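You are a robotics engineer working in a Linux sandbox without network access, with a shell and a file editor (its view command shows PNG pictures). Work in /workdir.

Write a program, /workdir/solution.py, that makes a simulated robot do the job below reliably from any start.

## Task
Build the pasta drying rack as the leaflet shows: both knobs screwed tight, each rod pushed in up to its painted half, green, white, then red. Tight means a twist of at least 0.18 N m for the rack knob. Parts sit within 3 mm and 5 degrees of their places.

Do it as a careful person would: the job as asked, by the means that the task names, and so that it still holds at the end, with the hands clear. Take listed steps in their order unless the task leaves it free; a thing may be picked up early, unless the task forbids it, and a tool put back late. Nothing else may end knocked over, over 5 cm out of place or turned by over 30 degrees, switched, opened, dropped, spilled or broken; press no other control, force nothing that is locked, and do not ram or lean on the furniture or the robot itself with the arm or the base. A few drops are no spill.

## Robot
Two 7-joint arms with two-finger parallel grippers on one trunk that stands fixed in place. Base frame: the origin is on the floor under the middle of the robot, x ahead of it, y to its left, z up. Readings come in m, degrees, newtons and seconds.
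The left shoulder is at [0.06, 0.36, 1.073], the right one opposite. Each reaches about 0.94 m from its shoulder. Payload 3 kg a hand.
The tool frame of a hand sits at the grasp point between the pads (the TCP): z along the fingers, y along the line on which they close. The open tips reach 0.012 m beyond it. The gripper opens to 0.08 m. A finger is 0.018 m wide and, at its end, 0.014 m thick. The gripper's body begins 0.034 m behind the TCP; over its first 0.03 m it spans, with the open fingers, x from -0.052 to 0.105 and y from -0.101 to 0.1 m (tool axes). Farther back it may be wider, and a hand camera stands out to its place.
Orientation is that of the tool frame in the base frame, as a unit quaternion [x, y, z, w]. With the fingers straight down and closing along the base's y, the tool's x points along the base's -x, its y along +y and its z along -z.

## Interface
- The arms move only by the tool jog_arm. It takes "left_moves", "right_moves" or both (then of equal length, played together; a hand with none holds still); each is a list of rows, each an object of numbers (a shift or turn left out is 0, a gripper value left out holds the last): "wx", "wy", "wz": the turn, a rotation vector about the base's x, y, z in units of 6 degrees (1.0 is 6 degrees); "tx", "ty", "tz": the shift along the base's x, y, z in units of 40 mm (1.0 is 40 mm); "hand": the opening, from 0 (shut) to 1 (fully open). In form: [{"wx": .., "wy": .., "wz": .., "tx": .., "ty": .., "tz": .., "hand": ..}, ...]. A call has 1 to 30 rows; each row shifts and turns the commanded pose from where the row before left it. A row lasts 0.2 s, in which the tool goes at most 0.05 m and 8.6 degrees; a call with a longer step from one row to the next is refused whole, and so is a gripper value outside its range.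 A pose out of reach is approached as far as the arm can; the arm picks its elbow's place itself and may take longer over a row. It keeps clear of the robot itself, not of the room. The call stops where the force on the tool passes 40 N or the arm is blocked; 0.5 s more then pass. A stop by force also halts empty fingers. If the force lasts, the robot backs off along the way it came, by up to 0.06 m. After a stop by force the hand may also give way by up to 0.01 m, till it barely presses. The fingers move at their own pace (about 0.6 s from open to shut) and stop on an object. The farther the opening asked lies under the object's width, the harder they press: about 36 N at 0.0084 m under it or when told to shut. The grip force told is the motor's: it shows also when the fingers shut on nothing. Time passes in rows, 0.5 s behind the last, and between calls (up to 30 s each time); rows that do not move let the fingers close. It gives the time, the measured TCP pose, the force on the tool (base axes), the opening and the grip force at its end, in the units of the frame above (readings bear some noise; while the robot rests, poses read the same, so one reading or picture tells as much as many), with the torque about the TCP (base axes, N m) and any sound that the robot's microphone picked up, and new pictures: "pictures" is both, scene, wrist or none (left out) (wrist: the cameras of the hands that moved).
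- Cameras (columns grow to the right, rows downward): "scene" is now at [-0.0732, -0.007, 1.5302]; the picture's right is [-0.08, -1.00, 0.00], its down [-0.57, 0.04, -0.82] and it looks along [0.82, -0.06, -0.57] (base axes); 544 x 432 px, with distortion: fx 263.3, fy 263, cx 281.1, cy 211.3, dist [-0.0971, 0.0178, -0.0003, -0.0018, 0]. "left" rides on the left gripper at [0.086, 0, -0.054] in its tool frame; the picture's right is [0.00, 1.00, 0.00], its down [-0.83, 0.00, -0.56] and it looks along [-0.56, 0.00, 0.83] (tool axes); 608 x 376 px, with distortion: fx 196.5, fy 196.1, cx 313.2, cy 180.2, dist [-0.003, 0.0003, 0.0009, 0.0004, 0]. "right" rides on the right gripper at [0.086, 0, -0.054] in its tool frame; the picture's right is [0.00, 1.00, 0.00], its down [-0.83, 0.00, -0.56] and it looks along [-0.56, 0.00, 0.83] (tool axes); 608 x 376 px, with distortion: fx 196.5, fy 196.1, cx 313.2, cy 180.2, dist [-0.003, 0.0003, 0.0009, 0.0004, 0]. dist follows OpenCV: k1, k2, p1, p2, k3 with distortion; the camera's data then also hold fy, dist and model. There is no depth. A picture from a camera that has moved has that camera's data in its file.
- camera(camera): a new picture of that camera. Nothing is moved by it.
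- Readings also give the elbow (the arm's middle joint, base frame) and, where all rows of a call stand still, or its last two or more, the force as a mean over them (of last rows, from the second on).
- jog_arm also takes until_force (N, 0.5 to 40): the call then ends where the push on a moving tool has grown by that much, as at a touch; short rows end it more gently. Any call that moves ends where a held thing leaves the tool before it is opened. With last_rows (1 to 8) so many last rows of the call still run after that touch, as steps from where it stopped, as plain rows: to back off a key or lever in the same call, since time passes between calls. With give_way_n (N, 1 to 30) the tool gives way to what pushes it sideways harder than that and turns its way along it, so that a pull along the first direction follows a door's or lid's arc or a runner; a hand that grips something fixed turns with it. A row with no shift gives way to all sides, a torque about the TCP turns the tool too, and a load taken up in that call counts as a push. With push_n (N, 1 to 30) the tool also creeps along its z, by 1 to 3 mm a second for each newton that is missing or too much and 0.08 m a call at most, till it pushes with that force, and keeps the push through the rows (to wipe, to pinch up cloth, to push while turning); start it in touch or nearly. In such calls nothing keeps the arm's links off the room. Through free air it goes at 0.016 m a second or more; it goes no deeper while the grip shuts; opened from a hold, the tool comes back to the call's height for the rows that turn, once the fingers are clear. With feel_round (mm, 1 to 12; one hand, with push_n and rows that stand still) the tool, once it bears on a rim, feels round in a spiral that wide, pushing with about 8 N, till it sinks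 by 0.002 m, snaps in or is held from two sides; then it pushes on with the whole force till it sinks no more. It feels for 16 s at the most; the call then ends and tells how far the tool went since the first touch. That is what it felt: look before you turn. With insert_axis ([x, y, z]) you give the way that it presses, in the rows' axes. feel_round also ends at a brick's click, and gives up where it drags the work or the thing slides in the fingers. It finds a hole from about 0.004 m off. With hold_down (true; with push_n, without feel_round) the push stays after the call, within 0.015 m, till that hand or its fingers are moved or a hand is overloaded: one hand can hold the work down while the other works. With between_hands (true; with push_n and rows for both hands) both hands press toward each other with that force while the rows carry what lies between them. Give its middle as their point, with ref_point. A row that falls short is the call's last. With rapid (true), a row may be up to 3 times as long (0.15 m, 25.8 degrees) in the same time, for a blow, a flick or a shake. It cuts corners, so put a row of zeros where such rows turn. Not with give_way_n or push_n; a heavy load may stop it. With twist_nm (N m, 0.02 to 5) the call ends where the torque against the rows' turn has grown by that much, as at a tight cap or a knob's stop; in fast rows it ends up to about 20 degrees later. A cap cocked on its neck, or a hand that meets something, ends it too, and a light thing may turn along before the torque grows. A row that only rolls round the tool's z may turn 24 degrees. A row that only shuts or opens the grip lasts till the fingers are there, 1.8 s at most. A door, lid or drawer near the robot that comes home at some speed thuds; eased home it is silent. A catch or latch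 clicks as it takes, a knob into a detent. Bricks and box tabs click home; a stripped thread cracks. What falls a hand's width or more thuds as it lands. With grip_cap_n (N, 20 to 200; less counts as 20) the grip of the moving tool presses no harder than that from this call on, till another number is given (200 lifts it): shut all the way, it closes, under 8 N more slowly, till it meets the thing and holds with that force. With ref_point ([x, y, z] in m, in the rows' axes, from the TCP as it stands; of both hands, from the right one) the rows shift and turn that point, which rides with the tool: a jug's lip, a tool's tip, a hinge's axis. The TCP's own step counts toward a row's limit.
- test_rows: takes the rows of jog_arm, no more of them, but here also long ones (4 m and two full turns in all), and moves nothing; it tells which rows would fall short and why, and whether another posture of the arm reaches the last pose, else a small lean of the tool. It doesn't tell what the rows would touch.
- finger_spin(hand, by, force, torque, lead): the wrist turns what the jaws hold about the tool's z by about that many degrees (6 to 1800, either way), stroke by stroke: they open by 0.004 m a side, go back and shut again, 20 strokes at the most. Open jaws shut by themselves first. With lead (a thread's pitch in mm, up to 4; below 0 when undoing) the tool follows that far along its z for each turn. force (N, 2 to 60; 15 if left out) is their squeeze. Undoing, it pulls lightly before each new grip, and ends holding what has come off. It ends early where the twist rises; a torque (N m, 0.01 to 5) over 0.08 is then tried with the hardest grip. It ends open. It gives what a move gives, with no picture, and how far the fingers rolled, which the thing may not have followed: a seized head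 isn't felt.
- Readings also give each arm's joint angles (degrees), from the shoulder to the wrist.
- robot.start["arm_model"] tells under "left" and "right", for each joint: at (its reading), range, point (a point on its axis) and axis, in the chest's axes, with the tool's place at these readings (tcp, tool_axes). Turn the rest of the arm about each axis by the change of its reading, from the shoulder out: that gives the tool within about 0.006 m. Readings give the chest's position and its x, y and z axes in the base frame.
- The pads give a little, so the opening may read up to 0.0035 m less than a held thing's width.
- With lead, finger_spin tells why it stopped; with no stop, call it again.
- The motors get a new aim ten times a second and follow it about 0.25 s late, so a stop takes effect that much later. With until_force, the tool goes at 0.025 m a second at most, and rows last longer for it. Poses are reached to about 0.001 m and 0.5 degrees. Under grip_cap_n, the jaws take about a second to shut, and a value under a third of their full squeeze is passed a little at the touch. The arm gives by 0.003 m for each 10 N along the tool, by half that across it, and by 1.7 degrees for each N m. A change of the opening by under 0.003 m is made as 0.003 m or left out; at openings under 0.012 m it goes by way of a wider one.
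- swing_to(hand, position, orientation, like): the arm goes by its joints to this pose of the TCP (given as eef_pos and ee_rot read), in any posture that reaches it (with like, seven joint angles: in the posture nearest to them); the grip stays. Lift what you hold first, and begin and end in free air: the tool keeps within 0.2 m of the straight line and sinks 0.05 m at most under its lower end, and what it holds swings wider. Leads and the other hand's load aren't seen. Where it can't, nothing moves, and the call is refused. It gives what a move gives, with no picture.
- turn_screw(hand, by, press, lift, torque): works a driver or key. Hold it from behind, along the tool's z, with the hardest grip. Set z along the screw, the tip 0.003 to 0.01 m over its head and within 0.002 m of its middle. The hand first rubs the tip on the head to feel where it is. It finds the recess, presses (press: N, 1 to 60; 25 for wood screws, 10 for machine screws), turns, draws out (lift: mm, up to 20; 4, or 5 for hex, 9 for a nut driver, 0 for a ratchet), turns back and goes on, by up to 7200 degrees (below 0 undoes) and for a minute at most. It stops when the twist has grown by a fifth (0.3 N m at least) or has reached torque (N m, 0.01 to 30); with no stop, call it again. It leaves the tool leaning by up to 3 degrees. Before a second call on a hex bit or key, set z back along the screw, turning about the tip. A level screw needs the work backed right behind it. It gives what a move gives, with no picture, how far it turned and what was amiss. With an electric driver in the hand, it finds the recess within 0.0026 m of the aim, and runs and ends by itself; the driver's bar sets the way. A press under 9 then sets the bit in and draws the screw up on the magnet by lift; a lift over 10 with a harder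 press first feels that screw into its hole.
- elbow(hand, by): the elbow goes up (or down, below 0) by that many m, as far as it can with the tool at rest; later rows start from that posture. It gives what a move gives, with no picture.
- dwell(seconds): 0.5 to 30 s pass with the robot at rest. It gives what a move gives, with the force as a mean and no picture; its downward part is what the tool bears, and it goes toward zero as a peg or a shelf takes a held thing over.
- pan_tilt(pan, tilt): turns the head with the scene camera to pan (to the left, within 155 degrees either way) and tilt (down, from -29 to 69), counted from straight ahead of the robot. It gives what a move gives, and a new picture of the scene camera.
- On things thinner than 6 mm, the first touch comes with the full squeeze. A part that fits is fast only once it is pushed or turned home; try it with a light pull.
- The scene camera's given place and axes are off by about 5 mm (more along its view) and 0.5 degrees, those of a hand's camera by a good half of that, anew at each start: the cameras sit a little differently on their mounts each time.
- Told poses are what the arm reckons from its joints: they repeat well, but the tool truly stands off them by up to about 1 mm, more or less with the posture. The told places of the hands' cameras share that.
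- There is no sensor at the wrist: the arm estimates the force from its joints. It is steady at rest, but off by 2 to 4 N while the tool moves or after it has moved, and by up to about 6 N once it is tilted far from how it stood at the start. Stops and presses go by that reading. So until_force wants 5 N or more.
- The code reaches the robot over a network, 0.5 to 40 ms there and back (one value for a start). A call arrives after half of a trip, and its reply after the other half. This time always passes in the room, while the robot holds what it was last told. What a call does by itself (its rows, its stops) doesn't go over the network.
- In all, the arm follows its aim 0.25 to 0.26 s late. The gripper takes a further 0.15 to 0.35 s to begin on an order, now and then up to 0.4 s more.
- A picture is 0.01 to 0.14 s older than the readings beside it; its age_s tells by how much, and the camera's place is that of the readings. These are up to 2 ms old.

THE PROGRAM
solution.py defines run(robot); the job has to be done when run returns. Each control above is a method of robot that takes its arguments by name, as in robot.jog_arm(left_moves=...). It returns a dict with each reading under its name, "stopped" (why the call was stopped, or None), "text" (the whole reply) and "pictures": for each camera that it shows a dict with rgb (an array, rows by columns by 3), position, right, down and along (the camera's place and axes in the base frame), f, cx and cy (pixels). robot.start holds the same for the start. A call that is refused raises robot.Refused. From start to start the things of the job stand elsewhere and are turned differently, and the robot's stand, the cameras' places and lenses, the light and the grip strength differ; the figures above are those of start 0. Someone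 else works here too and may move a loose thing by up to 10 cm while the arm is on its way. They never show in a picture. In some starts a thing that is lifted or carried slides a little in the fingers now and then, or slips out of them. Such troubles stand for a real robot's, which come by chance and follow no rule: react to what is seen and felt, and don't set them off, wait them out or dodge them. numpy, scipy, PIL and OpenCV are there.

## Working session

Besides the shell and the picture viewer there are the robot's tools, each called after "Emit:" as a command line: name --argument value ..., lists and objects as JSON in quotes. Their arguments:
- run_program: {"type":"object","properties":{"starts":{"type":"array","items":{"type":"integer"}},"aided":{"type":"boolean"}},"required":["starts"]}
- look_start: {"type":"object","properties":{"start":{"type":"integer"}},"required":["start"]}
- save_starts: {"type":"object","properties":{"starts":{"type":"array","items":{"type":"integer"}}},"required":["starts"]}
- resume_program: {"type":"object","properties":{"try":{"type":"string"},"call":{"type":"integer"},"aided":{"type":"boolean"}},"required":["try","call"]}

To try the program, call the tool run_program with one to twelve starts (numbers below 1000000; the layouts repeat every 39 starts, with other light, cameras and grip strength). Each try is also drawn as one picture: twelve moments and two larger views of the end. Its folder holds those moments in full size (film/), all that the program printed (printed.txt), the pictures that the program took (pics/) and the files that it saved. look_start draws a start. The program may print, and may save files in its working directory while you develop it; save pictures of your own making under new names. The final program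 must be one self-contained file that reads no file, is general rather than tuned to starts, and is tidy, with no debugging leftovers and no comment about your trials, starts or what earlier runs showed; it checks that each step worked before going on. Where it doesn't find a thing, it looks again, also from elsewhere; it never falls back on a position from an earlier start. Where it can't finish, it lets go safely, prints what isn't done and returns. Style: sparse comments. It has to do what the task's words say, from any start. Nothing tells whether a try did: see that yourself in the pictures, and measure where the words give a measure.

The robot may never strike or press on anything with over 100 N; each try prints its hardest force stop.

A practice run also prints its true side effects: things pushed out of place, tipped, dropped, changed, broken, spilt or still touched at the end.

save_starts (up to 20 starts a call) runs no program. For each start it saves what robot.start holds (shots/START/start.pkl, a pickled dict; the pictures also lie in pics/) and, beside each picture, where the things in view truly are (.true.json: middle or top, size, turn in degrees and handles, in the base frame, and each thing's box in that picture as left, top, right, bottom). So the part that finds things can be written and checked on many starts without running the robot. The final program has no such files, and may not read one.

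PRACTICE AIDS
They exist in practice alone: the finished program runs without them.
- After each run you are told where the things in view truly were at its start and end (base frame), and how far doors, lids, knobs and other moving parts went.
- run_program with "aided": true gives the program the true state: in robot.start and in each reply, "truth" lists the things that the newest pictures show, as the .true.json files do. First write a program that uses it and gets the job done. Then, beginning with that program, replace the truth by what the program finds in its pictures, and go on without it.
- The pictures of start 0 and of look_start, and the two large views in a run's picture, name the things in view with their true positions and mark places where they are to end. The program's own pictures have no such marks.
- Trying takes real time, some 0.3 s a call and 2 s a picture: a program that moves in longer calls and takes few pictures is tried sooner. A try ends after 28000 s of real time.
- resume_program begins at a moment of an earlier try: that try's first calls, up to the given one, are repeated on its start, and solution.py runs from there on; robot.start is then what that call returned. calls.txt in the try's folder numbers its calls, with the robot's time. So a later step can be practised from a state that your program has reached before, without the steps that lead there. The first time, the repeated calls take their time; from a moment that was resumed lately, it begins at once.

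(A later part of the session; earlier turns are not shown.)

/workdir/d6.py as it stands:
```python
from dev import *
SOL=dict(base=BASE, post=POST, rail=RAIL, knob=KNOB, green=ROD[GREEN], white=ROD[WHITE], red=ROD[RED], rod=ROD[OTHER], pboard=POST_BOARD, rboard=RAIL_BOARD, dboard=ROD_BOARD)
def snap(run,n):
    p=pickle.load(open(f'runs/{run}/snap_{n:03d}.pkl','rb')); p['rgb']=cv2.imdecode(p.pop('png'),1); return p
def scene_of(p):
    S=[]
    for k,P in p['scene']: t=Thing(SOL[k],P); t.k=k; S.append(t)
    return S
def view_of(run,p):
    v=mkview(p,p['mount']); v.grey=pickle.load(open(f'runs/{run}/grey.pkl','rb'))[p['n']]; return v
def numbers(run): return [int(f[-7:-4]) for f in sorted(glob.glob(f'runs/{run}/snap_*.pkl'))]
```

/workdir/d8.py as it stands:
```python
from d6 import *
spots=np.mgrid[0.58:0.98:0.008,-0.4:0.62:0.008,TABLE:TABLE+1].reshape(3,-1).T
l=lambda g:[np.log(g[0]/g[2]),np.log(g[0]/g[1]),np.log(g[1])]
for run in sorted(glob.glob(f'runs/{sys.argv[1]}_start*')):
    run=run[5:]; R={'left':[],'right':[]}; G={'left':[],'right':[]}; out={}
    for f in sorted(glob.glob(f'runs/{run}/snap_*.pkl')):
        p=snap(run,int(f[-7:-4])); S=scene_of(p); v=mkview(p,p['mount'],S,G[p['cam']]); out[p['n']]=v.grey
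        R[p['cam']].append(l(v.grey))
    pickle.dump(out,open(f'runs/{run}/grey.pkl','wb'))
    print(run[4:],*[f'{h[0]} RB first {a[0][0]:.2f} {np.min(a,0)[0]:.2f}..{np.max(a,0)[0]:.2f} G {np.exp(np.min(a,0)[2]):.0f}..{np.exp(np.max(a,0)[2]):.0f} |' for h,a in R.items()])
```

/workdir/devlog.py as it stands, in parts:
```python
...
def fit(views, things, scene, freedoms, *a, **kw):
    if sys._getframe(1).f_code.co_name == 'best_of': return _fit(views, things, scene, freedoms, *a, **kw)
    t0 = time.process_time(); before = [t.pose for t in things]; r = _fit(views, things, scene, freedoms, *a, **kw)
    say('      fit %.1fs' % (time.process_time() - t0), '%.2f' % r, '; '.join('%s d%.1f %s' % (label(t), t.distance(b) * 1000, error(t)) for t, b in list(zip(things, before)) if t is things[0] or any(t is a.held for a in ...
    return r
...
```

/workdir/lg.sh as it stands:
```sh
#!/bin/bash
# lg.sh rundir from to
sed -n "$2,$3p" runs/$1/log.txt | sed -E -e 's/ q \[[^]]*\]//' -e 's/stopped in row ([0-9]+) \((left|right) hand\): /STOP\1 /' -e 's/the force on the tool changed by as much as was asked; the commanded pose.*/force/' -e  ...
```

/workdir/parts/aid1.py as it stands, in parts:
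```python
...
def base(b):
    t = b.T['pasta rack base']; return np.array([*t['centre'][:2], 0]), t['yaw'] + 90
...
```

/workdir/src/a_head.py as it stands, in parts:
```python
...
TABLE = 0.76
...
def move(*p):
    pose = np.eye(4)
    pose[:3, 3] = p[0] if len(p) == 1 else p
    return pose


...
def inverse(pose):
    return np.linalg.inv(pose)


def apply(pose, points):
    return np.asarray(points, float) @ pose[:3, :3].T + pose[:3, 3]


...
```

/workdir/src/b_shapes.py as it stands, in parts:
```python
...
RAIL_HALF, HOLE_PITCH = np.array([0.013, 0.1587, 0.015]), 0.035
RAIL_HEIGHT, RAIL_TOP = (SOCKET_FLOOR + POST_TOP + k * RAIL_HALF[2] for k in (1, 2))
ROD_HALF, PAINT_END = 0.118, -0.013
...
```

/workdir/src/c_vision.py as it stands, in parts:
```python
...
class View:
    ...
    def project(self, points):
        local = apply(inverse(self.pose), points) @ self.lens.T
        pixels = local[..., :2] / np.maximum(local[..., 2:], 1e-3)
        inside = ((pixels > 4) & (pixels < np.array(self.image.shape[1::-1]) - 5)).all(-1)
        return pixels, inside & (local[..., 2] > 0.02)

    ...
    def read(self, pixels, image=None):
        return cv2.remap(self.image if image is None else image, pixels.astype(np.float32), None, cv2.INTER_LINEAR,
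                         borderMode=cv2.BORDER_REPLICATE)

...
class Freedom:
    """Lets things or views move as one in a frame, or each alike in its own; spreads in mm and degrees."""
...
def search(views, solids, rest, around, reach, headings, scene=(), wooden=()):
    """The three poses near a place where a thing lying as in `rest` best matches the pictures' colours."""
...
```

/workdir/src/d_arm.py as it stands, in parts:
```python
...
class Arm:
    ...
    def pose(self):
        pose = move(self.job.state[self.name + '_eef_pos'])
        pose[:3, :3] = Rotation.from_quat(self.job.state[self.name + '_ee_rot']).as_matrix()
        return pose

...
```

```bash
cd /workdir && a=$(grep -n "^53[0-9] " runs/026_start184/log.txt | head -1 | cut -d: -f1); ./lg.sh 026_start184 $((a-8)) $((a+85)) 170
```

```text
522 t920 r set_rod/fetch_rod [633.0 -168.2 948.2] e [-0.1 -0.4 -4.8] [0.1 0.2 -0.2] F [2 2 1] Tz 0.29 o23.0 
524 look right set_rod/fetch_rod
      fit 0.1s 0.93 dboard d1.1 err[-0.0 -1.1] -0.1
525 t924 r fetch_rod/pick [727.7 -167.6 859.2] e [0.2 -0.4 -3.8] [0.1 0.2 -0.1] F [0 2 0] Tz 0.1 o23.0 
527 look right fetch_rod/pick
      fit 0.0s 0.58 red d0.4 err[0.4 -1.5 -0.5] -0.1
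528 t928 r fetch_rod/pick [727.2 -168.3 790.8] e [-0.1 -1.2 -4.2] [0.2 0.4 -0.2] F [0 0 2] Tz 0.28 o23.0 
529 t929 r fetch_rod/pick [727.1 -168.3 790.8] e [-0.2 -1.2 -4.2] [0.2 0.4 -0.2] F [0 0 1] Tz 0.27 o14.0 
530 t931 r set_rod/fetch_rod [726.6 -168.1 829.3] e [-0.7 -1.0 -5.7] [0.2 0.4 -0.2] F [-1 1 1] Tz 0.15 o14.0 
532 look right set_rod/fetch_rod
      fit 0.0s 0.95 red d2.4 err[-0.5 -1.3 1.0] -0.2
533 t934 r set_rod/fetch_rod [595.8 -167.7 935.3] e [-0.1 -0.6 -6.2] [0.2 0.5 -0.2] F [2 1 1] Tz 0.18 o14.0 
534 t936 r set_rod/enter_rod [605.8 76.2 1015.4] e [0.2 -0.9 -4.6] [0.1 -0.0 0.3] F [1 -0 1] Tz 0.36 o14.0 
535 t938 l set_rod/enter_rod [743.3 268.0 1091.0] e [0.8 1.1 -2.0] [0.1 0.4 0.1] F [1 2 0] Tz -0.18 o19.9 
536 t938 r enter_rod/line_up [639.6 75.9 988.3] e [-1.0 -1.5 -4.7] [0.2 -0.0 0.4] F [1 1 2] Tz 0.16 o14.0 
538 look right line_up/gauge
540 look left line_up/gauge
      fit 0.8s 0.80 base d4.5 err[-2.2 1.2] 0.7
      fit 0.1s 0.73 red d2.9 err[0.4 -1.0 -0.2] 0.1
      fit 0.1s 0.62 red d5.0 err[0.7 -0.8 -0.4] 0.1
      fit 0.1s 0.73 red d10.9 err[0.4 -1.0 -0.1] 0.1
      fit 0.1s 0.70 red d11.9 err[0.6 -0.7 -0.9] 0.2
      fit 0.1s 0.69 red d19.8 err[0.5 -0.6 -1.0] 0.3
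      fit 0.1s 0.36 red d10.9 err[-2.2 0.6 -4.4] 2.5
      fit 0.1s 0.62 red d3.7 err[0.7 -0.8 -0.6] 0.2
      fit 0.1s 0.62 red d3.7 err[0.6 -0.8 -0.6] 0.2
      fit 0.9s 0.92 base d4.0 err[0.3 -1.4] 0.5; red d2.4 err[-0.0 -1.3 1.1] -0.0
541 t946 r set_rod/enter_rod [666.8 75.3 970.7] e [-1.2 -1.4 -5.3] [-0.1 0.3 0.1] F [-2 0 1] Tz 0.1 o14.0 
543 look right enter_rod/has_entered
      fit 0.4s 0.93 base d14.7 err[0.3 -1.0] 0.3
544 t948 r set_rod/enter_rod [642.3 75.2 970.5] e [-0.7 -1.4 -5.6] [-0.2 0.2 0.4] F [0 0 0] Tz 0.39 o14.0 
545 t949 r enter_rod/line_up [639.8 74.9 988.6] e [-0.8 -1.3 -5.4] [0.2 0.2 0.0] F [0 0 -0] Tz 0.17 o14.0 
547 look right line_up/gauge
549 look left line_up/gauge
      fit 0.8s 0.80 base d12.8 err[-1.9 1.6] 0.7
      fit 0.1s 0.57 red d1.4 err[1.3 -0.8 -0.0] 0.4
      fit 0.1s 0.60 red d6.9 err[1.3 -0.8 -0.1] 0.4
      fit 0.1s 0.57 red d9.3 err[1.3 -0.8 0.0] 0.4
      fit 0.1s 0.59 red d12.4 err[1.2 -0.3 -1.2] 0.7
      fit 0.1s 0.35 red d7.8 err[-1.4 0.6 -3.6] 2.4
      fit 0.1s 0.33 red d5.8 err[-1.6 2.1 -7.2] 3.5
      fit 0.1s 0.57 red d1.3 err[1.3 -0.8 0.1] 0.4
      fit 0.1s 0.57 red d1.3 err[1.3 -0.8 0.0] 0.4
      fit 1.0s 0.91 base d4.3 err[0.7 -0.9] 0.4; red d1.7 err[0.8 -1.1 0.8] 0.3
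550 t955 r enter_rod/line_up [650.7 61.8 988.5] e [-0.4 -1.3 -5.4] [0.0 0.2 0.0] F [1 0 1] Tz 0.43 o14.0 
552 look right line_up/gauge
554 look left line_up/gauge
      fit 0.8s 0.78 base d4.1 err[-1.8 1.5] 0.7
      fit 0.1s 0.94 red d3.3 err[-0.5 -1.0 0.0] 0.7
      fit 0.8s 0.91 base d3.9 err[0.5 -0.7] 0.5; red d3.2 err[0.2 -1.2 1.3] 0.4
555 t961 r set_rod/enter_rod [678.8 63.1 970.3] e [-0.3 -1.5 -5.6] [0.2 -0.1 -0.0] F [-0 1 0] Tz 0.17 o14.0 
557 look right enter_rod/has_entered
      fit 0.4s 0.94 base d6.5 err[0.2 -1.5] -0.5
558 t964 r set_rod/enter_rod [653.6 61.9 970.8] e [-0.5 -1.1 -5.0] [0.1 0.5 0.4] F [0 0 0] Tz 0.35 o14.0 
559 t965 r enter_rod/line_up [649.6 62.0 988.0] e [-1.1 -1.4 -5.9] [-0.1 0.5 0.1] F [0 1 -0] Tz 0.29 o14.0 
561 look right line_up/gauge
563 look left line_up/gauge
      fit 0.7s 0.80 base d5.0 err[-2.4 1.5] -0.2
      fit 0.1s 0.89 red d1.4 err[1.4 -0.8 -0.2] 0.2 tilt91
      fit 0.1s 0.89 red d9.2 err[1.4 -0.8 -0.1] 0.2 tilt91
      fit 0.1s 0.92 red d6.9 err[1.7 -0.8 -0.1] 0.2 tilt91
      fit 0.1s 0.89 red d16.9 err[1.6 -0.7 -0.4] 0.2 tilt91
      fit 0.1s 0.35 red d9.5 err[-1.7 0.4 -4.2] 2.2 tilt91
      fit 0.1s 0.33 red d6.3 err[-2.1 2.0 -7.7] 3.4 tilt91
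      fit 0.1s 0.89 red d1.4 err[1.4 -0.7 -0.4] 0.3 tilt91
      fit 0.1s 0.92 red d1.7 err[1.7 -0.8 -0.3] 0.2 tilt91
      fit 0.8s 0.91 base d3.5 err[-0.1 -0.6] -0.2; red d2.3 err[1.0 -1.3 1.1] 0.0 tilt91
564 t970 r enter_rod/line_up [655.3 56.1 988.6] e [-0.7 -1.1 -5.3] [0.0 0.2 0.2] F [0 2 -1] Tz 0.29 o14.0 
566 look right line_up/gauge
568 look left line_up/gauge
      fit 0.8s 0.81 base d3.5 err[-2.4 1.5] -0.1
      fit 0.1s 0.83 red d2.8 err[0.5 -1.4 -1.1] 0.0
      fit 0.1s 0.83 red d5.3 err[0.3 -1.3 -1.2] 0.0
      fit 0.1s 0.83 red d10.8 err[0.6 -1.3 -1.1] 0.0
      fit 0.1s 0.77 red d13.3 err[0.3 -1.4 -1.2] 0.0
      fit 0.1s 0.74 red d21.4 err[0.3 -1.4 -1.2] 0.0
      fit 0.1s 0.35 red d9.6 err[-2.7 0.2 -5.4] 2.7
      fit 0.1s 0.83 red d2.8 err[0.4 -1.3 -1.2] 0.0
      fit 0.1s 0.83 red d2.9 err[0.4 -1.3 -1.2] 0.0
      fit 0.8s 0.92 base d4.0 err[-0.3 -1.0] -0.3; red d2.7 err[0.1 -1.8 0.2] -0.1
569 t977 r set_rod/enter_rod [682.0 61.5 970.4] e [-1.3 -1.4 -5.5] [0.1 0.3 0.2] F [-1 0 -1] Tz 0.39 o14.0 
571 look right enter_rod/has_entered
      fit 0.4s 0.94 base d14.7 err[-0.2 -0.9] 0.5
572 t980 r set_rod/enter_rod [657.5 60.1 970.5] e [-0.9 -0.8 -5.5] [0.0 0.0 0.1] F [1 1 -0] Tz 0.41 o14.0 
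573 t980 r enter_rod/line_up [655.4 56.2 988.6] e [-1.1 -1.3 -5.3] [0.2 0.2 0.0] F [1 1 0] Tz 0.32 o14.0 
575 look right line_up/gauge
577 look left line_up/gauge
      fit 0.9s 0.82 base d13.3 err[-2.1 1.8] 0.9
      fit 0.1s 0.88 red d2.4 err[0.2 -1.2 -0.5] -0.2
      fit 0.1s 0.79 red d5.9 err[0.5 -1.1 -0.5] -0.2
      fit 0.1s 0.79 red d10.1 err[0.5 -1.2 -0.4] -0.3
      fit 0.1s 0.92 red d13.7 err[0.3 -1.0 -0.7] -0.2
      fit 0.1s 0.86 red d21.4 err[0.4 -1.0 -0.9] -0.2
      fit 0.1s 0.37 red d8.5 err[-2.3 0.4 -5.6] 2.5
```

```bash
cd /workdir && export OMP_NUM_THREADS=1 && a=$(grep -n "^577 " runs/026_start184/log.txt | head -1 | cut -d: -f1); ./lg.sh 026_start184 $((a+8)) $((a+40)) 150 | grep -v "fit 0.1s"; python3 d8.py 026 >/dev/null; cat g1.py | head -40; cat > y5.py <<'E'
from d6 import *
run=sys.argv[1]; ims=[]
for n in map(int,sys.argv[2:]):
    p=snap(run,n); v=view_of(run,p); S=scene_of(p)
    rod=min((t for t in S if t.k in('red','green','white') and t.pose[2,3]>0.9),key=lambda t:t.pose[0,3])
    u,w=v.project(apply(rod.pose,0.11*X))[0]
    ims.append(cv2.resize(np.clip(cv2.getRectSubPix(v.image,(110,80),(float(u),float(w))),0,255).astype(np.uint8),None,fx=4,fy=4,interpolation=cv2.INTER_CUBIC))
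while len(ims)%3: ims.append(ims[0]*0)
cv2.imwrite('v/m.png',np.vstack([np.hstack(ims[i:i+3]) for i in range(0,len(ims),3)])[...,::-1])
E
python3 y5.py 026_start184 538 540 543 552 554 557 566 568 571
```

```text
      fit 0.8s 0.91 base d3.6 err[-0.3 -0.8] 0.7; red d2.6 err[0.4 -1.4 0.5] -0.4
578 t986 r enter_rod/line_up [667.4 43.3 988.4] e [-0.3 -1.4 -5.5] [0.1 0.1 0.3] F [1 1 0] Tz 0.37 o14.0 
580 look right line_up/gauge
582 look left line_up/gauge
      fit 0.8s 0.83 base d3.5 err[-2.1 1.8] 0.9
      fit 0.8s 0.91 base d3.1 err[-0.5 -0.3] 0.7; red d1.6 err[0.6 -1.0 0.3] 0.0
583 t993 r set_rod/enter_rod [693.8 44.6 970.7] e [-1.4 -1.2 -5.3] [-0.0 0.3 0.5] F [-1 3 1] Tz 0.68 o14.0 
585 look right enter_rod/has_entered
      fit 0.4s 0.92 base d1.4 err[-0.4 -1.1] 0.6
587 look right has_entered/gauge
589 look left has_entered/gauge
      fit 0.8s 0.79 base d3.0 err[-1.8 1.8] 0.9
      fit 0.8s 0.90 base d3.5 err[-0.3 -0.7] 0.8; red d3.7 err[0.6 -2.3 -1.0] -1.1 tilt91
590 t1001 r set_rod/enter_rod [799.3 61.3 971.4] e [-1.2 -1.7 -5.4] [-0.1 0.1 0.4] F [0 0 1] Tz 0.28 o14.0 
591 t1002 r set_rod/enter_rod [813.6 63.4 972.1] e [-1.6 -1.6 -4.7] [-0.1 0.4 0.4] F [-4 -1 2] Tz 0.26 o14.0 
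592 t1004 r set_rod/enter_rod [804.1 48.5 1006.6] e [-0.2 -2.0 -5.9] [0.0 0.3 0.4] F [1 1 -1] Tz 0.36 o19.9 
593 t1007 l set_rod/face_rod [481.0 500.1 1097.7] e [1.0 0.1 -2.3] [-0.2 0.1 0.5] F [1 1 -0] Tz -0.01 o19.9 
594 t1008 r set_rod/face_rod [744.0 52.0 1053.9] e [-1.1 -2.0 -5.1] [0.3 0.2 -0.1] F [1 2 1] Tz 0.05 o19.9 
from d6 import *
import re
for run in sys.argv[1:]:
  for n in numbers(run):
    p=snap(run,n)
    if 'face_rod' not in p['tag']: continue
    v=view_of(run,p); S=scene_of(p); base=S[0]
    tool=v.hands[0].pose
    rods=[t for t in S if t.k in('green','white','red') and t.pose[2,3]>0.9]
    rod=min(rods,key=lambda t:abs((inverse(base.pose)@t.pose)[1,3]-(inverse(base.pose)@tool@move(0,0,0))[1,3]))
    rack=[base]+[t for t in S if t is not rod and t is not base and (t.k in('post','rail','knob') or t in rods)]
    fit([v],rack,S,[Freedom(rack,(3,3,0,0,0,.7),base.pose)])
    y=round((inverse(base.pose)@rod.pose)[1,3]/HOLE_PITCH)*HOLE_PITCH
    goal=base.pose@move(0,y,RAIL_HEIGHT)
    T=[x for x in p['truth'] if 'drying rod' in x['name']]
    x=min(T,key=lambda x:norm(np.array(x['centre'])-place(goal))*0+norm((np.array(x['centre'])-place(goal))[1:]))
    true=-apply(inverse(goal),x['centre'])[0]
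    out=[]
    for back in (0,.015,.03,.045,.06):
        rod.pose=goal@turn(Y,-2)@move(-back*X)
        s=fit([v],[rod],S,[Freedom([rod],(6,.3,.3,0,.2,.5),rod.pose)],16)
        out.append('%.2f@%4.1f'%(s,-(inverse(goal)@rod.pose)[0,3]*1000))
    print(run[9:],n,rod.k[0],'true %4.1f'%(true*1000),*out)
```

View /workdir/v/m.png

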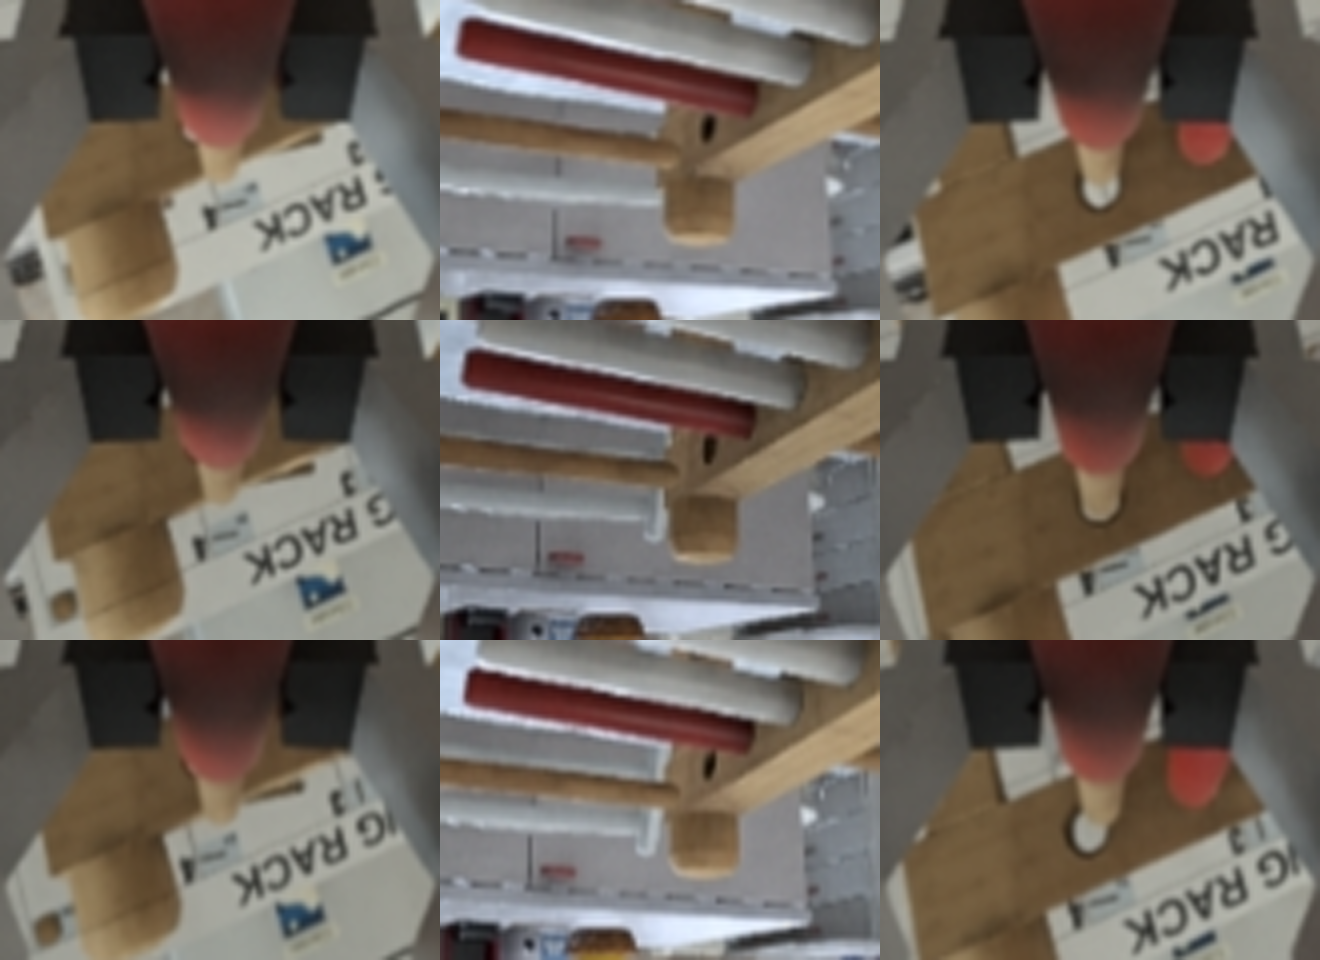

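```bash
cd /workdir && export OMP_NUM_THREADS=1 && cat > s3.py <<'E'
import re,sys,glob,numpy as np
rows=[]
for r in sys.argv[1:]:
  for d in sorted(glob.glob(f'runs/{r}_start*')):
    L=open(d+'/log.txt').read().split('\n'); last=None; out=[]
    for i,l in enumerate(L):
        m=re.search(r'base d\S+ err\[(\S+) (\S+)\] (\S+); (green|white|red) d\S+ err\[(\S+) (\S+) (\S+)\] (\S+)( tilt\d+)?',l)
        if m: last=m
        if 'enter_rod/has_entered' in l and 'look' in l:
            p=re.search(r'base d(\S+)',L[i+1]); push=float(p.group(1)) if p else -1
            g=last.groups(); dy=float(g[5])-float(g[1]); rows.append((dy,float(g[6]),push))
            out.append('%s%.1f,%.1f%s%s'%(l.split()[2][0],dy,float(g[6]),'t'+g[8][5:] if g[8] else '',' !%.0f'%push if push>2.5 else ''))
    print(d[5:].replace('_start',':'),' | '.join(out))
R=np.array(rows); print(len(R),R.mean(0),R.std(0),(R[:,2]>4).sum())
E
python3 s3.py 016 021 026
```

```text
016:103 
016:104 
016:107 
016:113 
016:116 
016:44 
016:62 
016:73 
016:80 
016:84 
016:92 
016:98 
021:119 l-0.8,1.1 | l-0.6,1.5t91 | l-1.0,0.9t91 | l-1.5,0.9 | r-0.3,0.1t91 | r-0.2,0.9 | r-0.2,0.1
021:124 r0.1,0.9 | r-0.2,0.4 | r-0.7,1.3 | r-0.9,0.5t91 | r-0.3,1.3 | r-0.4,0.3 | r-0.6,0.2
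021:126 r0.6,0.3 | r0.5,1.0 | r0.5,1.1 | r0.9,0.5 | r0.4,0.7 | r0.8,0.8 | r0.6,1.3
021:130 l-0.5,0.1 | r0.0,0.2 | r-0.6,0.6 | r-0.7,1.5 | r0.6,1.3 | r-0.7,1.1 | r0.3,1.1
021:133 l-0.5,0.9 | l0.2,0.9 | l0.0,1.0 | r0.0,-0.1 | r-0.9,0.6 | r0.3,1.5 | r0.5,0.7
021:136 
021:138 r0.0,1.0 | r0.0,1.3 | r-0.6,1.4 | r-0.5,1.2 | r-0.7,1.7 | r-0.3,0.9t91 | r-0.6,1.6
021:142 l-0.4,0.9 !3 | r-0.4,-0.2 | r-0.5,0.0 | r-0.4,0.3 | r-0.6,0.7 | r-0.7,1.3 | r0.2,0.7 | r-1.4,0.5
021:145 l0.4,-0.3 | r-0.3,0.8 | l-0.2,0.9t91 | r0.3,0.3 | r0.6,1.0 | r-0.2,0.9 | r0.6,0.6
021:147 l0.4,0.0 | l-0.8,0.1 | r0.3,0.8 | r-0.2,0.5 | r0.0,0.7 | r-0.4,0.8 | r-0.6,1.2
021:150 l0.2,0.7
021:155 
026:156 r0.3,1.3t91 | r0.2,1.2 | r-0.1,0.7 | r0.6,0.6 | r-0.3,1.6 | r-0.4,0.7 | r-0.4,0.5
026:163 r0.2,1.1t91 | r-0.1,1.0 | r0.7,1.4 | r0.1,1.3 | r0.9,1.4 | r-0.4,0.7 | r-0.2,0.9
026:165 r0.0,0.9 | r0.7,1.3 | r-0.1,0.6 | r0.5,0.9 | r1.4,1.2 | r1.2,0.3 | r0.7,0.5t91
026:169 l-0.6,0.8 | r-0.3,-0.3 | r-0.9,-0.1 | r0.2,0.2 | r-0.6,-0.3 | r0.1,0.9 | r-0.1,0.4 | r-0.5,0.4
026:172 l-0.2,0.4 | l-0.8,0.9 | l-0.3,1.2 | r0.2,0.4 | r0.1,0.6t91 | r-0.2,1.0 | r-0.4,0.8
026:176 r1.1,1.0 | r0.7,0.5 | r-0.3,1.7 | r0.7,1.5 | r0.7,0.9 | r0.2,1.6 | r0.1,0.8
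026:179 l0.5,0.6t91 | r0.3,0.4 | r0.4,0.8 | r-0.5,0.3 | r-0.5,0.7t89 | r0.2,1.1 | r-0.8,0.6 | r0.2,1.1
026:182 l-0.2,0.9 | l-0.5,0.9 | l-1.0,0.8 | r-0.2,0.6 | r0.7,0.8 | r0.2,0.3 | r0.2,0.7
026:184 l0.6,-0.2 | r0.2,0.4 | l0.1,0.2 | r0.6,0.4 | r-0.2,1.0 | r0.0,0.9 | r0.1,1.1 !15 | r-0.5,1.3 !6 | r-0.8,0.2 !15 | r-0.7,0.3
026:187 l0.3,0.7 | r1.0,0.5 | r0.4,0.7t91 | r0.3,1.1 | r0.0,1.5 | r-0.5,0.4 | r-0.6,1.1
026:190 l-0.8,0.2 | r-0.3,0.6t89 | r-0.6,0.7 | r0.1,1.3 | r-0.2,0.5 | r-1.0,1.3 | r-0.3,0.8
026:194 l-0.1,1.0 | r-0.4,0.7 | r-0.2,1.3 | r-0.1,1.1 | r0.1,1.8 | r-0.1,1.5 !3 | r-0.2,1.6 !4
154 [-0.08116883  0.79090909  1.31168831] [0.52592151 0.4574582  1.68926896] 3
```

```bash
cd /workdir && export OMP_NUM_THREADS=1 && cat > s4.py <<'E'
from d6 import *
from multiprocessing import Pool
def one(run):
    N=[int(l.split()[0]) for l in open(f'runs/{run}/log.txt') if 'look' in l and 'has_entered/gauge' in l]; out=[]
    for a,b in zip(N[::2],N[1::2]):
        P=[snap(run,a),snap(run,b)]; views=[view_of(run,p) for p in P]; S=scene_of(P[0]); base=S[0]
        up=[t for t in S if t.k in('green','white','red') and t.pose[2,3]>0.9]
        rod=min(up,key=lambda t:t.pose[0,3]); rack=[base]+[t for t in S if t.k in('post','rail','knob')]+[t for t in up if t is not rod]
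        y=round(apply(inverse(base.pose)@rod.pose,ROD_HALF*X)[1]/HOLE_PITCH)*HOLE_PITCH
        tip=lambda:apply(inverse(base.pose@move(0,y,RAIL_HEIGHT))@rod.pose,ROD_HALF*X)[1:]*1000
        t0=tip(); z0=(base.pose[2,3]-TABLE)*1000
        tool=views[0].hands[0].pose; sl=lambda s,w:[Freedom([rod],(s,.3,s,.1,w,.1),tool)]
        change=move(0,0,TABLE-base.pose[2,3])
        for t in rack: t.pose=change@t.pose
        fit(views,rack,S,[Freedom(rack,(3,3,0,0,0,.7),base.pose)]); fit(views,[rod],S,sl(3,1.2),12)
        sh=fit(views,rack+[rod],S,[Freedom(rack,(1.5,1,1,0,0,.3),base.pose),Freedom(views[1:],(1.5,1.5,1.5,.15,.15,.15))]+sl(1.5,.7),8)
        roll=np.degrees(np.arctan2(tool[2,1],abs(tool[1,1])))
        out.append([P[0]['cam']=='left',abs(roll),*t0,*tip(),z0,sh])
    return np.array(out)
if __name__=='__main__':
    runs=[r[5:] for r in sorted(glob.glob('runs/026_start*'))]
    with Pool(2) as Q: R=Q.map(one,runs,1)
    for r,o in zip(runs,R): print(r[9:],' | '.join('%s%.0f %.1f,%.1f>%.1f,%.1f'%('rl'[int(x[0])],*x[1:6]) for x in o))
    A=np.vstack(R); pickle.dump(A,open('s4.pkl','wb'))
    for name,m in (('left',A[:,0]==1),('right flat',(A[:,0]==0)&(A[:,1]<10)),('right rolled',(A[:,0]==0)&(A[:,1]>=10))): print(name,m.sum(),A[m,2:].mean(0),A[m,2:].std(0))
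E
python3 s4.py
```

```text
156 r20 -0.3,0.1>0.2,-0.2 | r0 -0.1,-0.2>-0.1,-0.6 | r0 1.1,-0.2>0.7,-0.4 | r0 0.5,-0.1>0.4,-0.1 | r0 1.0,0.1>0.8,0.4 | r0 0.5,0.2>0.1,0.0 | r0 -0.0,-0.4>0.1,-1.0
163 r20 -0.3,-0.5>-0.3,0.1 | r0 0.1,-1.0>-0.1,-1.4 | r0 0.1,-0.2>0.0,-0.6 | r0 -0.2,0.4>-0.0,0.4 | r0 0.0,0.9>-0.0,-0.0 | r0 -0.3,0.5>-0.3,-0.4 | r0 0.0,-0.1>0.1,-1.6
165 r40 0.8,0.3>0.6,-0.4 | r20 0.3,-0.1>0.5,-0.7 | r20 0.1,0.1>-0.2,-0.7 | r0 0.5,-0.7>0.1,0.0 | r0 0.0,-0.6>-0.2,0.5 | r0 0.2,-0.2>-0.2,-0.6 | r0 -0.2,0.8>0.1,-1.0
169 l0 0.4,0.6>0.4,-0.1 | r55 0.3,-0.6>0.7,-1.6 | r40 0.1,0.3>0.1,-0.0 | r40 -0.0,-0.5>0.2,-0.3 | r40 -0.1,-1.3>0.1,-0.7 | r20 -0.4,-0.2>0.4,0.2 | r0 0.3,-1.2>0.5,0.2 | r0 0.2,-0.1>0.4,-3.8
172 l0 1.6,-0.8>0.5,-0.5 | l0 -0.1,-0.7>0.0,-0.7 | l0 0.0,-0.3>-0.5,-0.1 | r40 0.6,-0.2>0.7,0.0 | r40 -0.6,-0.2>-0.3,-0.4 | r20 -0.3,0.0>0.1,0.6 | r0 -0.3,-1.4>-0.2,-3.5
176 r40 0.6,-0.1>1.1,0.3 | r20 -0.0,0.1>0.1,-0.9 | r0 0.4,0.6>0.9,-0.2 | r0 0.8,-0.5>0.8,-0.5 | r0 0.8,-0.6>-0.0,0.1 | r0 1.0,-0.1>0.7,-0.0 | r0 0.1,0.3>-0.0,-1.3
179 l0 0.1,-0.0>-0.0,0.3 | r55 1.5,0.8>1.4,0.1 | r40 3.4,-0.1>0.9,0.6 | r20 0.9,0.1>0.1,0.6 | r20 2.1,0.5>0.7,0.4 | r0 1.3,1.3>0.9,0.1 | r0 1.8,0.3>1.2,-0.2
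182 l0 0.5,0.2>0.2,-0.5 | l0 -0.6,0.4>-0.1,-0.1 | l0 -0.2,0.5>-0.4,0.1 | r55 0.6,-0.6>0.6,-0.4 | r40 1.4,-2.0>0.2,-0.5 | r20 0.1,-0.1>-0.4,0.4 | r0 -0.0,-0.9>-0.1,-1.8
184 l0 -0.0,1.0>-0.0,-0.7 | r55 1.8,-1.4>0.8,-0.9 | l0 0.3,0.1>0.1,-0.3 | r55 0.4,-1.1>0.1,-0.1 | r40 -0.7,-0.8>-1.2,0.2 | r20 0.3,-0.8>0.4,0.2 | r20 -2.1,-4.1>-1.9,-4.0
187 l0 -0.5,0.0>-0.4,0.1 | r40 0.7,-0.5>0.8,-0.4 | r20 0.6,-0.1>0.2,1.1 | r20 -0.2,0.5>-0.2,0.5 | r0 -0.1,-0.3>-0.1,-0.1 | r0 0.6,-0.8>0.5,-0.0 | r0 -0.7,-0.4>-0.6,-1.6
190 l0 0.4,-1.1>0.1,-0.5 | r55 0.7,-0.4>0.9,-0.8 | r39 -1.0,-1.7>-1.5,0.2 | r20 -0.0,-1.1>0.0,-0.4 | r20 0.0,-0.8>-0.1,-0.4 | r0 0.2,-0.3>0.2,0.0 | r0 -0.3,-0.4>0.0,-1.3
194 l0 -0.0,-0.7>-0.1,-0.3 | r56 -0.0,-0.6>1.3,-1.6 | r40 -0.3,-0.8>0.2,-0.8 | r20 -0.2,-0.4>-0.4,0.3 | r20 0.2,-0.6>-0.4,-0.6 | r0 -0.7,0.2>-0.8,-0.1 | r0 -0.5,0.6>-0.2,-1.8
left 13 [ 0.14 -0.06 -0.03 -0.27  0.57  0.9 ] [0.53 0.6  0.3  0.3  0.32 0.04]
right flat 34 [ 0.24 -0.14  0.17 -0.65  1.1   0.89] [0.56 0.6  0.45 0.99 0.3  0.04]
right rolled 38 [ 0.29 -0.49  0.17 -0.29  0.42  0.89] [0.91 0.83 0.68 0.84 0.52 0.05]
```

```bash
cd /workdir && cat > e1.py <<'E'
import re,sys,glob,numpy as np
for d in sorted(glob.glob(f'runs/{sys.argv[1]}_start*')):
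    out={}
    for l in open(d+'/log.txt'):
        m=re.match(r'(\d+) t\d+ ([lr]) (\S*line_up) \[.*?\] e \[(.*?)\] \[(.*?)\]',l)
        if m: out.setdefault(m.group(2),[]).append([float(x) for x in (m.group(4)+' '+m.group(5)).split()])
    print(d[14:],*(h+' max'+str(np.abs(v).max(0).round(1))+' z '+' '.join('%.1f'%x[2] for x in v[-8:]) for h,v in out.items()),sep='\n   ')
E
python3 e1.py 026; grep -E "^[0-9]+ t[0-9]+ r " runs/026_start184/log.txt | grep -v set_knob | sed -E 's/ F \[.*//' | awk '{print}' | sed -n '1,75p' | cut -c1-105
```

```text
156
   l max[1.3 1.1 0.7 0.3 0.2 0.2] z 0.2 -0.4 -0.7 0.3 -0.6
   r max[3.5 1.1 1.3 0.6 0.3 0.5] z -0.1 -0.4 -0.7 -0.3 -0.7 -0.7 -1.3 -0.6
163
   l max[1.1 2.1 1.5 0.2 0.2 0.2] z 0.8 0.5 1.3 1.1 -1.5
   r max[2.8 2.2 2.7 0.4 0.6 0.6] z -0.3 -0.3 0.4 -0.4 -1.6 -2.7 -1.8
165
   l max[3.3 1.5 1.  0.3 0.3 0.1] z 0.6 1.0 -0.4 0.2 -0.0
   r max[2.2 1.4 1.5 0.4 0.2 0.4] z -1.5 -0.5 -1.5 -1.5 -1.5 -1.3 -1.4 -0.5
169
   l max[0.7 0.7 1.7 0.3 0.2 0.4] z 0.6 -0.3 1.7 0.1 0.4 0.9 0.3
   r max[1.9 1.7 3.4 0.7 0.4 0.4] z -1.8 -3.3 -2.4 -2.4 -2.6 -3.1 -3.4 -2.6
172
   l max[2.6 0.9 2.  0.2 0.4 0.5] z 0.1 2.0 -0.1 0.6 -0.3 -0.7 -0.5 0.3
   r max[4.6 3.  2.1 0.1 0.3 0.6] z -0.9 -1.7 -2.1 0.4
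176
   l max[1.5 0.9 0.8 0.2 0.2 0.3] z 0.3 0.4 0.3 0.1 -0.8
   r max[1.9 2.3 1.5 0.1 0.2 0.4] z -0.1 0.1 0.6 0.6 -0.2 -0.8 -1.5
179
   l max[0.7 2.  3.2 0.3 0.4 0.5] z 0.1 0.9 3.2 -0.1 0.9 -0.3
   r max[1.2 5.3 2.6 0.4 0.4 0.3] z -1.1 -1.6 -2.3 -0.7 -1.0 -2.3 -2.1 -2.6
182
   l max[1.8 1.4 1.  0.4 0.3 0.5] z 0.2 -0.4 -0.1 0.3 -0.7 -0.9 0.3 0.5
   r max[0.6 2.  2.8 0.3 0.3 0.3] z -0.9 -2.7 -2.8 -2.5
184
   l max[0.5 1.3 3.  0.4 0.4 0.4] z 0.7 0.3 1.8 -1.1 0.2 -1.5 -3.0
   r max[1.3 2.5 5.9 0.2 0.5 0.5] z -4.4 -4.7 -5.4 -5.4 -5.9 -5.3 -5.3 -5.5
187
   l max[1.  1.7 1.7 0.2 0.2 0.4] z 1.7 0.6 -0.8 0.5 -0.1 -1.7
   r max[0.6 0.9 3.  0.4 0.5 0.4] z -0.5 -1.4 -1.6 -2.2 -3.0 -2.6
190
   l max[1.5 1.7 1.5 0.2 0.3 0.4] z 0.1 1.5 0.7 -0.7 0.4 -0.1
   r max[2.2 1.7 2.6 0.5 1.3 1.1] z -2.6 -0.9 -1.6 -0.6 -1.2 -2.1 -1.6 -2.0
194
   l max[0.9 1.1 1.7 0.1 0.3 0.7] z 0.5 0.2 1.7 0.6 0.4 0.1
   r max[2.4 1.9 1.1 0.4 0.5 0.8] z 0.5 0.5 -0.6 0.4 0.0 -1.1 -0.6
1 t2 r <lambda>/survey [559.6 -248.4 1099.9] e [-0.4 1.6 -0.1] [-0.0 0.1 -0.2]
10 t14 r <lambda>/survey [666.8 -77.2 1030.5] e [-0.4 1.2 0.5] [-0.1 0.4 0.0]
13 t18 r <lambda>/survey [627.1 -178.3 998.9] e [-0.1 0.1 -1.1] [0.1 0.1 -0.1]
19 t28 r <lambda>/survey [479.9 -499.7 1099.2] e [-0.1 0.3 -0.8] [0.2 -0.2 0.1]
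47 t70 r <lambda>/set_post [726.1 -139.9 1006.1] e [0.5 -0.5 -0.9] [-0.1 0.1 0.0]
57 t85 r confirm/overview [480.7 -498.9 1099.1] e [0.7 1.1 -0.9] [0.1 0.1 0.0]
72 t106 r <lambda>/set_post [719.8 141.7 1005.2] e [-0.3 0.8 -1.8] [-0.0 0.4 -0.3]
82 t120 r confirm/overview [479.9 -499.6 1098.1] e [-0.1 0.4 -1.9] [0.6 0.1 0.1]
96 t141 r <lambda>/set_rail [704.9 -79.4 1077.5] e [0.1 1.0 -2.5] [-0.4 0.4 0.3]
107 t156 r confirm/overview [480.5 -499.3 1097.5] e [0.5 0.7 -2.5] [0.1 0.3 -0.1]
327 t648 r set_rod/enter_rod [741.7 94.7 1090.5] e [-0.2 -1.9 -2.5] [-1.0 0.3 0.5]
343 t668 r set_rod/face_rod [479.7 -501.0 1095.7] e [-0.3 -1.0 -4.3] [0.7 0.5 0.3]
348 t676 r set_rod/fetch_rod [630.4 -202.5 948.4] e [-1.0 -1.6 -4.6] [-0.2 0.5 0.3]
351 t678 r fetch_rod/pick [707.1 -204.4 858.9] e [0.3 -2.2 -4.1] [0.0 0.7 0.3]
354 t683 r fetch_rod/pick [707.1 -200.8 791.6] e [0.2 -2.3 -3.4] [0.1 0.5 0.4]
355 t684 r fetch_rod/pick [706.9 -200.6 791.6] e [0.0 -2.1 -3.4] [0.1 0.3 0.4]
356 t685 r set_rod/fetch_rod [706.6 -200.7 831.4] e [-0.3 -2.2 -3.6] [0.3 0.5 0.4]
359 t689 r set_rod/fetch_rod [574.3 -199.7 939.9] e [-0.0 -1.1 -3.5] [0.3 0.5 0.4]
360 t692 r set_rod/enter_rod [582.5 250.3 1016.7] e [-0.2 -1.7 -3.6] [0.1 0.0 0.5]
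362 t696 r enter_rod/line_up [617.1 250.8 989.2] e [-0.6 -1.5 -4.1] [0.1 0.1 0.5]
367 t702 r set_rod/enter_rod [646.2 249.3 971.5] e [-0.5 -1.2 -3.8] [0.3 0.0 0.8]
374 t709 r set_rod/enter_rod [738.7 249.2 972.1] e [-1.3 -1.0 -3.7] [0.2 0.0 0.8]
375 t710 r set_rod/enter_rod [752.8 249.5 972.4] e [-2.0 -0.8 -3.4] [0.2 -0.1 0.8]
376 t712 r set_rod/enter_rod [740.0 219.0 993.2] e [-1.1 -0.7 -4.4] [0.2 -0.1 0.8]
378 t717 r set_rod/face_rod [644.9 181.1 1054.6] e [-0.8 -1.6 -3.8] [0.3 0.7 0.2]
381 t723 r <lambda>/set_rod [479.7 -500.1 1095.4] e [-0.3 -0.1 -4.6] [0.1 0.3 0.2]
402 t753 r set_rod/enter_rod [743.6 27.7 1089.7] e [0.3 0.7 -3.3] [-0.6 0.2 0.6]
418 t774 r set_rod/face_rod [480.0 -501.1 1096.9] e [0.0 -1.1 -3.1] [-0.0 0.3 0.2]
423 t783 r set_rod/fetch_rod [630.5 -132.2 949.4] e [-0.4 -2.8 -3.6] [-0.0 0.4 0.1]
426 t786 r fetch_rod/pick [715.3 -132.7 860.5] e [-0.7 -1.3 -2.5] [-0.0 0.4 0.0]
429 t791 r fetch_rod/pick [715.9 -131.7 791.3] e [-1.0 -1.6 -3.7] [-0.1 0.5 0.2]
430 t792 r fetch_rod/pick [716.0 -131.8 791.4] e [-0.9 -1.7 -3.6] [-0.1 0.5 0.2]
431 t793 r set_rod/fetch_rod [715.8 -132.3 831.4] e [-1.1 -2.2 -3.6] [-0.1 0.5 0.2]
434 t796 r set_rod/fetch_rod [584.1 -131.6 939.4] e [-0.4 -1.4 -3.9] [-0.0 0.5 0.4]
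435 t799 r set_rod/enter_rod [592.4 179.7 1016.4] e [-1.1 -2.2 -3.9] [0.1 0.1 0.4]
437 t802 r enter_rod/line_up [627.2 179.8 989.8] e [-1.3 -2.5 -3.5] [0.2 0.1 0.5]
442 t808 r set_rod/enter_rod [656.5 178.2 972.1] e [-1.7 -2.2 -4.1] [0.3 -0.2 0.6]
449 t816 r set_rod/enter_rod [763.8 179.8 973.0] e [-0.4 -1.4 -3.3] [-0.0 -0.2 0.3]
450 t817 r set_rod/enter_rod [776.9 179.8 973.0] e [-2.1 -1.6 -3.3] [-0.0 -0.2 0.3]
451 t820 r set_rod/enter_rod [765.3 148.3 994.4] e [-0.4 -2.3 -3.7] [-0.1 0.1 0.3]
453 t825 r set_rod/face_rod [689.7 154.0 1055.1] e [-0.4 -2.0 -3.7] [0.1 0.2 0.1]
456 t830 r set_rod/fetch_rod [632.5 -241.5 948.9] e [-0.6 -2.3 -4.1] [-0.1 0.2 0.2]
459 t832 r fetch_rod/pick [727.6 -241.2 859.3] e [-0.8 -2.3 -3.7] [-0.1 0.4 0.3]
462 t837 r fetch_rod/pick [728.4 -239.4 790.6] e [-0.2 -2.0 -4.4] [-0.3 0.6 0.2]
463 t838 r fetch_rod/pick [728.3 -239.4 790.4] e [-0.3 -2.0 -4.6] [-0.2 0.2 0.2]
464 t839 r set_rod/fetch_rod [728.1 -239.5 830.3] e [-0.5 -2.1 -4.7] [-0.2 0.5 0.2]
467 t842 r set_rod/fetch_rod [597.8 -238.3 938.5] e [0.8 -0.9 -3.6] [-0.2 0.5 0.2]
468 t846 r set_rod/enter_rod [605.8 145.5 1015.5] e [-0.5 -2.1 -3.8] [0.1 0.1 0.5]
470 t849 r enter_rod/line_up [640.7 146.5 988.8] e [-0.6 -1.4 -3.5] [0.0 0.1 0.5]
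475 t856 r set_rod/enter_rod [667.4 144.0 971.6] e [-0.8 -1.7 -3.4] [0.1 -0.1 0.4]
482 t864 r set_rod/enter_rod [774.3 145.7 972.1] e [-0.2 -1.5 -3.1] [0.3 0.2 0.3]
483 t865 r set_rod/enter_rod [787.9 146.2 972.5] e [-1.4 -1.1 -2.7] [0.3 0.5 0.3]
484 t867 r set_rod/enter_rod [775.1 122.3 999.9] e [-0.9 -0.8 -4.3] [-0.0 0.1 0.4]
486 t872 r set_rod/face_rod [712.3 138.8 1054.5] e [-0.1 -1.1 -4.3] [0.4 0.4 0.1]
489 t876 r set_rod/fetch_rod [632.7 -96.2 949.3] e [-0.6 -1.3 -3.7] [0.4 0.2 0.4]
492 t878 r fetch_rod/pick [727.0 -96.5 858.6] e [-0.2 -0.7 -4.4] [0.1 0.3 0.4]
495 t882 r fetch_rod/pick [727.3 -95.2 790.3] e [-0.3 -0.4 -4.7] [0.1 0.4 0.3]
496 t884 r fetch_rod/pick [727.4 -95.3 790.4] e [-0.2 -0.5 -4.6] [0.1 0.4 0.3]
497 t885 r set_rod/fetch_rod [727.4 -95.2 830.5] e [-0.2 -0.4 -4.5] [0.1 0.5 0.3]
500 t888 r set_rod/fetch_rod [596.2 -95.7 938.1] e [-0.3 -0.9 -4.3] [0.1 0.5 0.2]
501 t890 r set_rod/enter_rod [606.4 109.8 1015.2] e [0.4 -1.6 -4.5] [0.1 0.3 -0.0]
503 t895 r enter_rod/line_up [640.5 110.7 988.3] e [-0.5 -1.0 -4.4] [0.1 0.2 0.1]
508 t901 r set_rod/enter_rod [667.6 109.9 971.6] e [-0.8 -1.3 -3.8] [0.1 -0.0 0.2]
515 t908 r set_rod/enter_rod [774.0 110.8 972.4] e [-0.8 -1.2 -3.3] [0.5 0.2 0.5]
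516 t910 r set_rod/enter_rod [788.0 110.8 972.2] e [-1.6 -1.3 -3.5] [0.4 0.5 0.5]
517 t911 r set_rod/enter_rod [775.7 97.7 1006.9] e [-0.7 -1.5 -4.3] [-0.0 0.3 0.0]
519 t915 r set_rod/face_rod [718.2 108.9 1054.7] e [0.2 -1.4 -4.3] [0.2 0.3 0.2]
522 t920 r set_rod/fetch_rod [633.0 -168.2 948.2] e [-0.1 -0.4 -4.8] [0.1 0.2 -0.2]
525 t924 r fetch_rod/pick [727.7 -167.6 859.2] e [0.2 -0.4 -3.8] [0.1 0.2 -0.1]
528 t928 r fetch_rod/pick [727.2 -168.3 790.8] e [-0.1 -1.2 -4.2] [0.2 0.4 -0.2]
529 t929 r fetch_rod/pick [727.1 -168.3 790.8] e [-0.2 -1.2 -4.2] [0.2 0.4 -0.2]
530 t931 r set_rod/fetch_rod [726.6 -168.1 829.3] e [-0.7 -1.0 -5.7] [0.2 0.4 -0.2]
533 t934 r set_rod/fetch_rod [595.8 -167.7 935.3] e [-0.1 -0.6 -6.2] [0.2 0.5 -0.2]
534 t936 r set_rod/enter_rod [605.8 76.2 1015.4] e [0.2 -0.9 -4.6] [0.1 -0.0 0.3]
536 t938 r enter_rod/line_up [639.6 75.9 988.3] e [-1.0 -1.5 -4.7] [0.2 -0.0 0.4]
```

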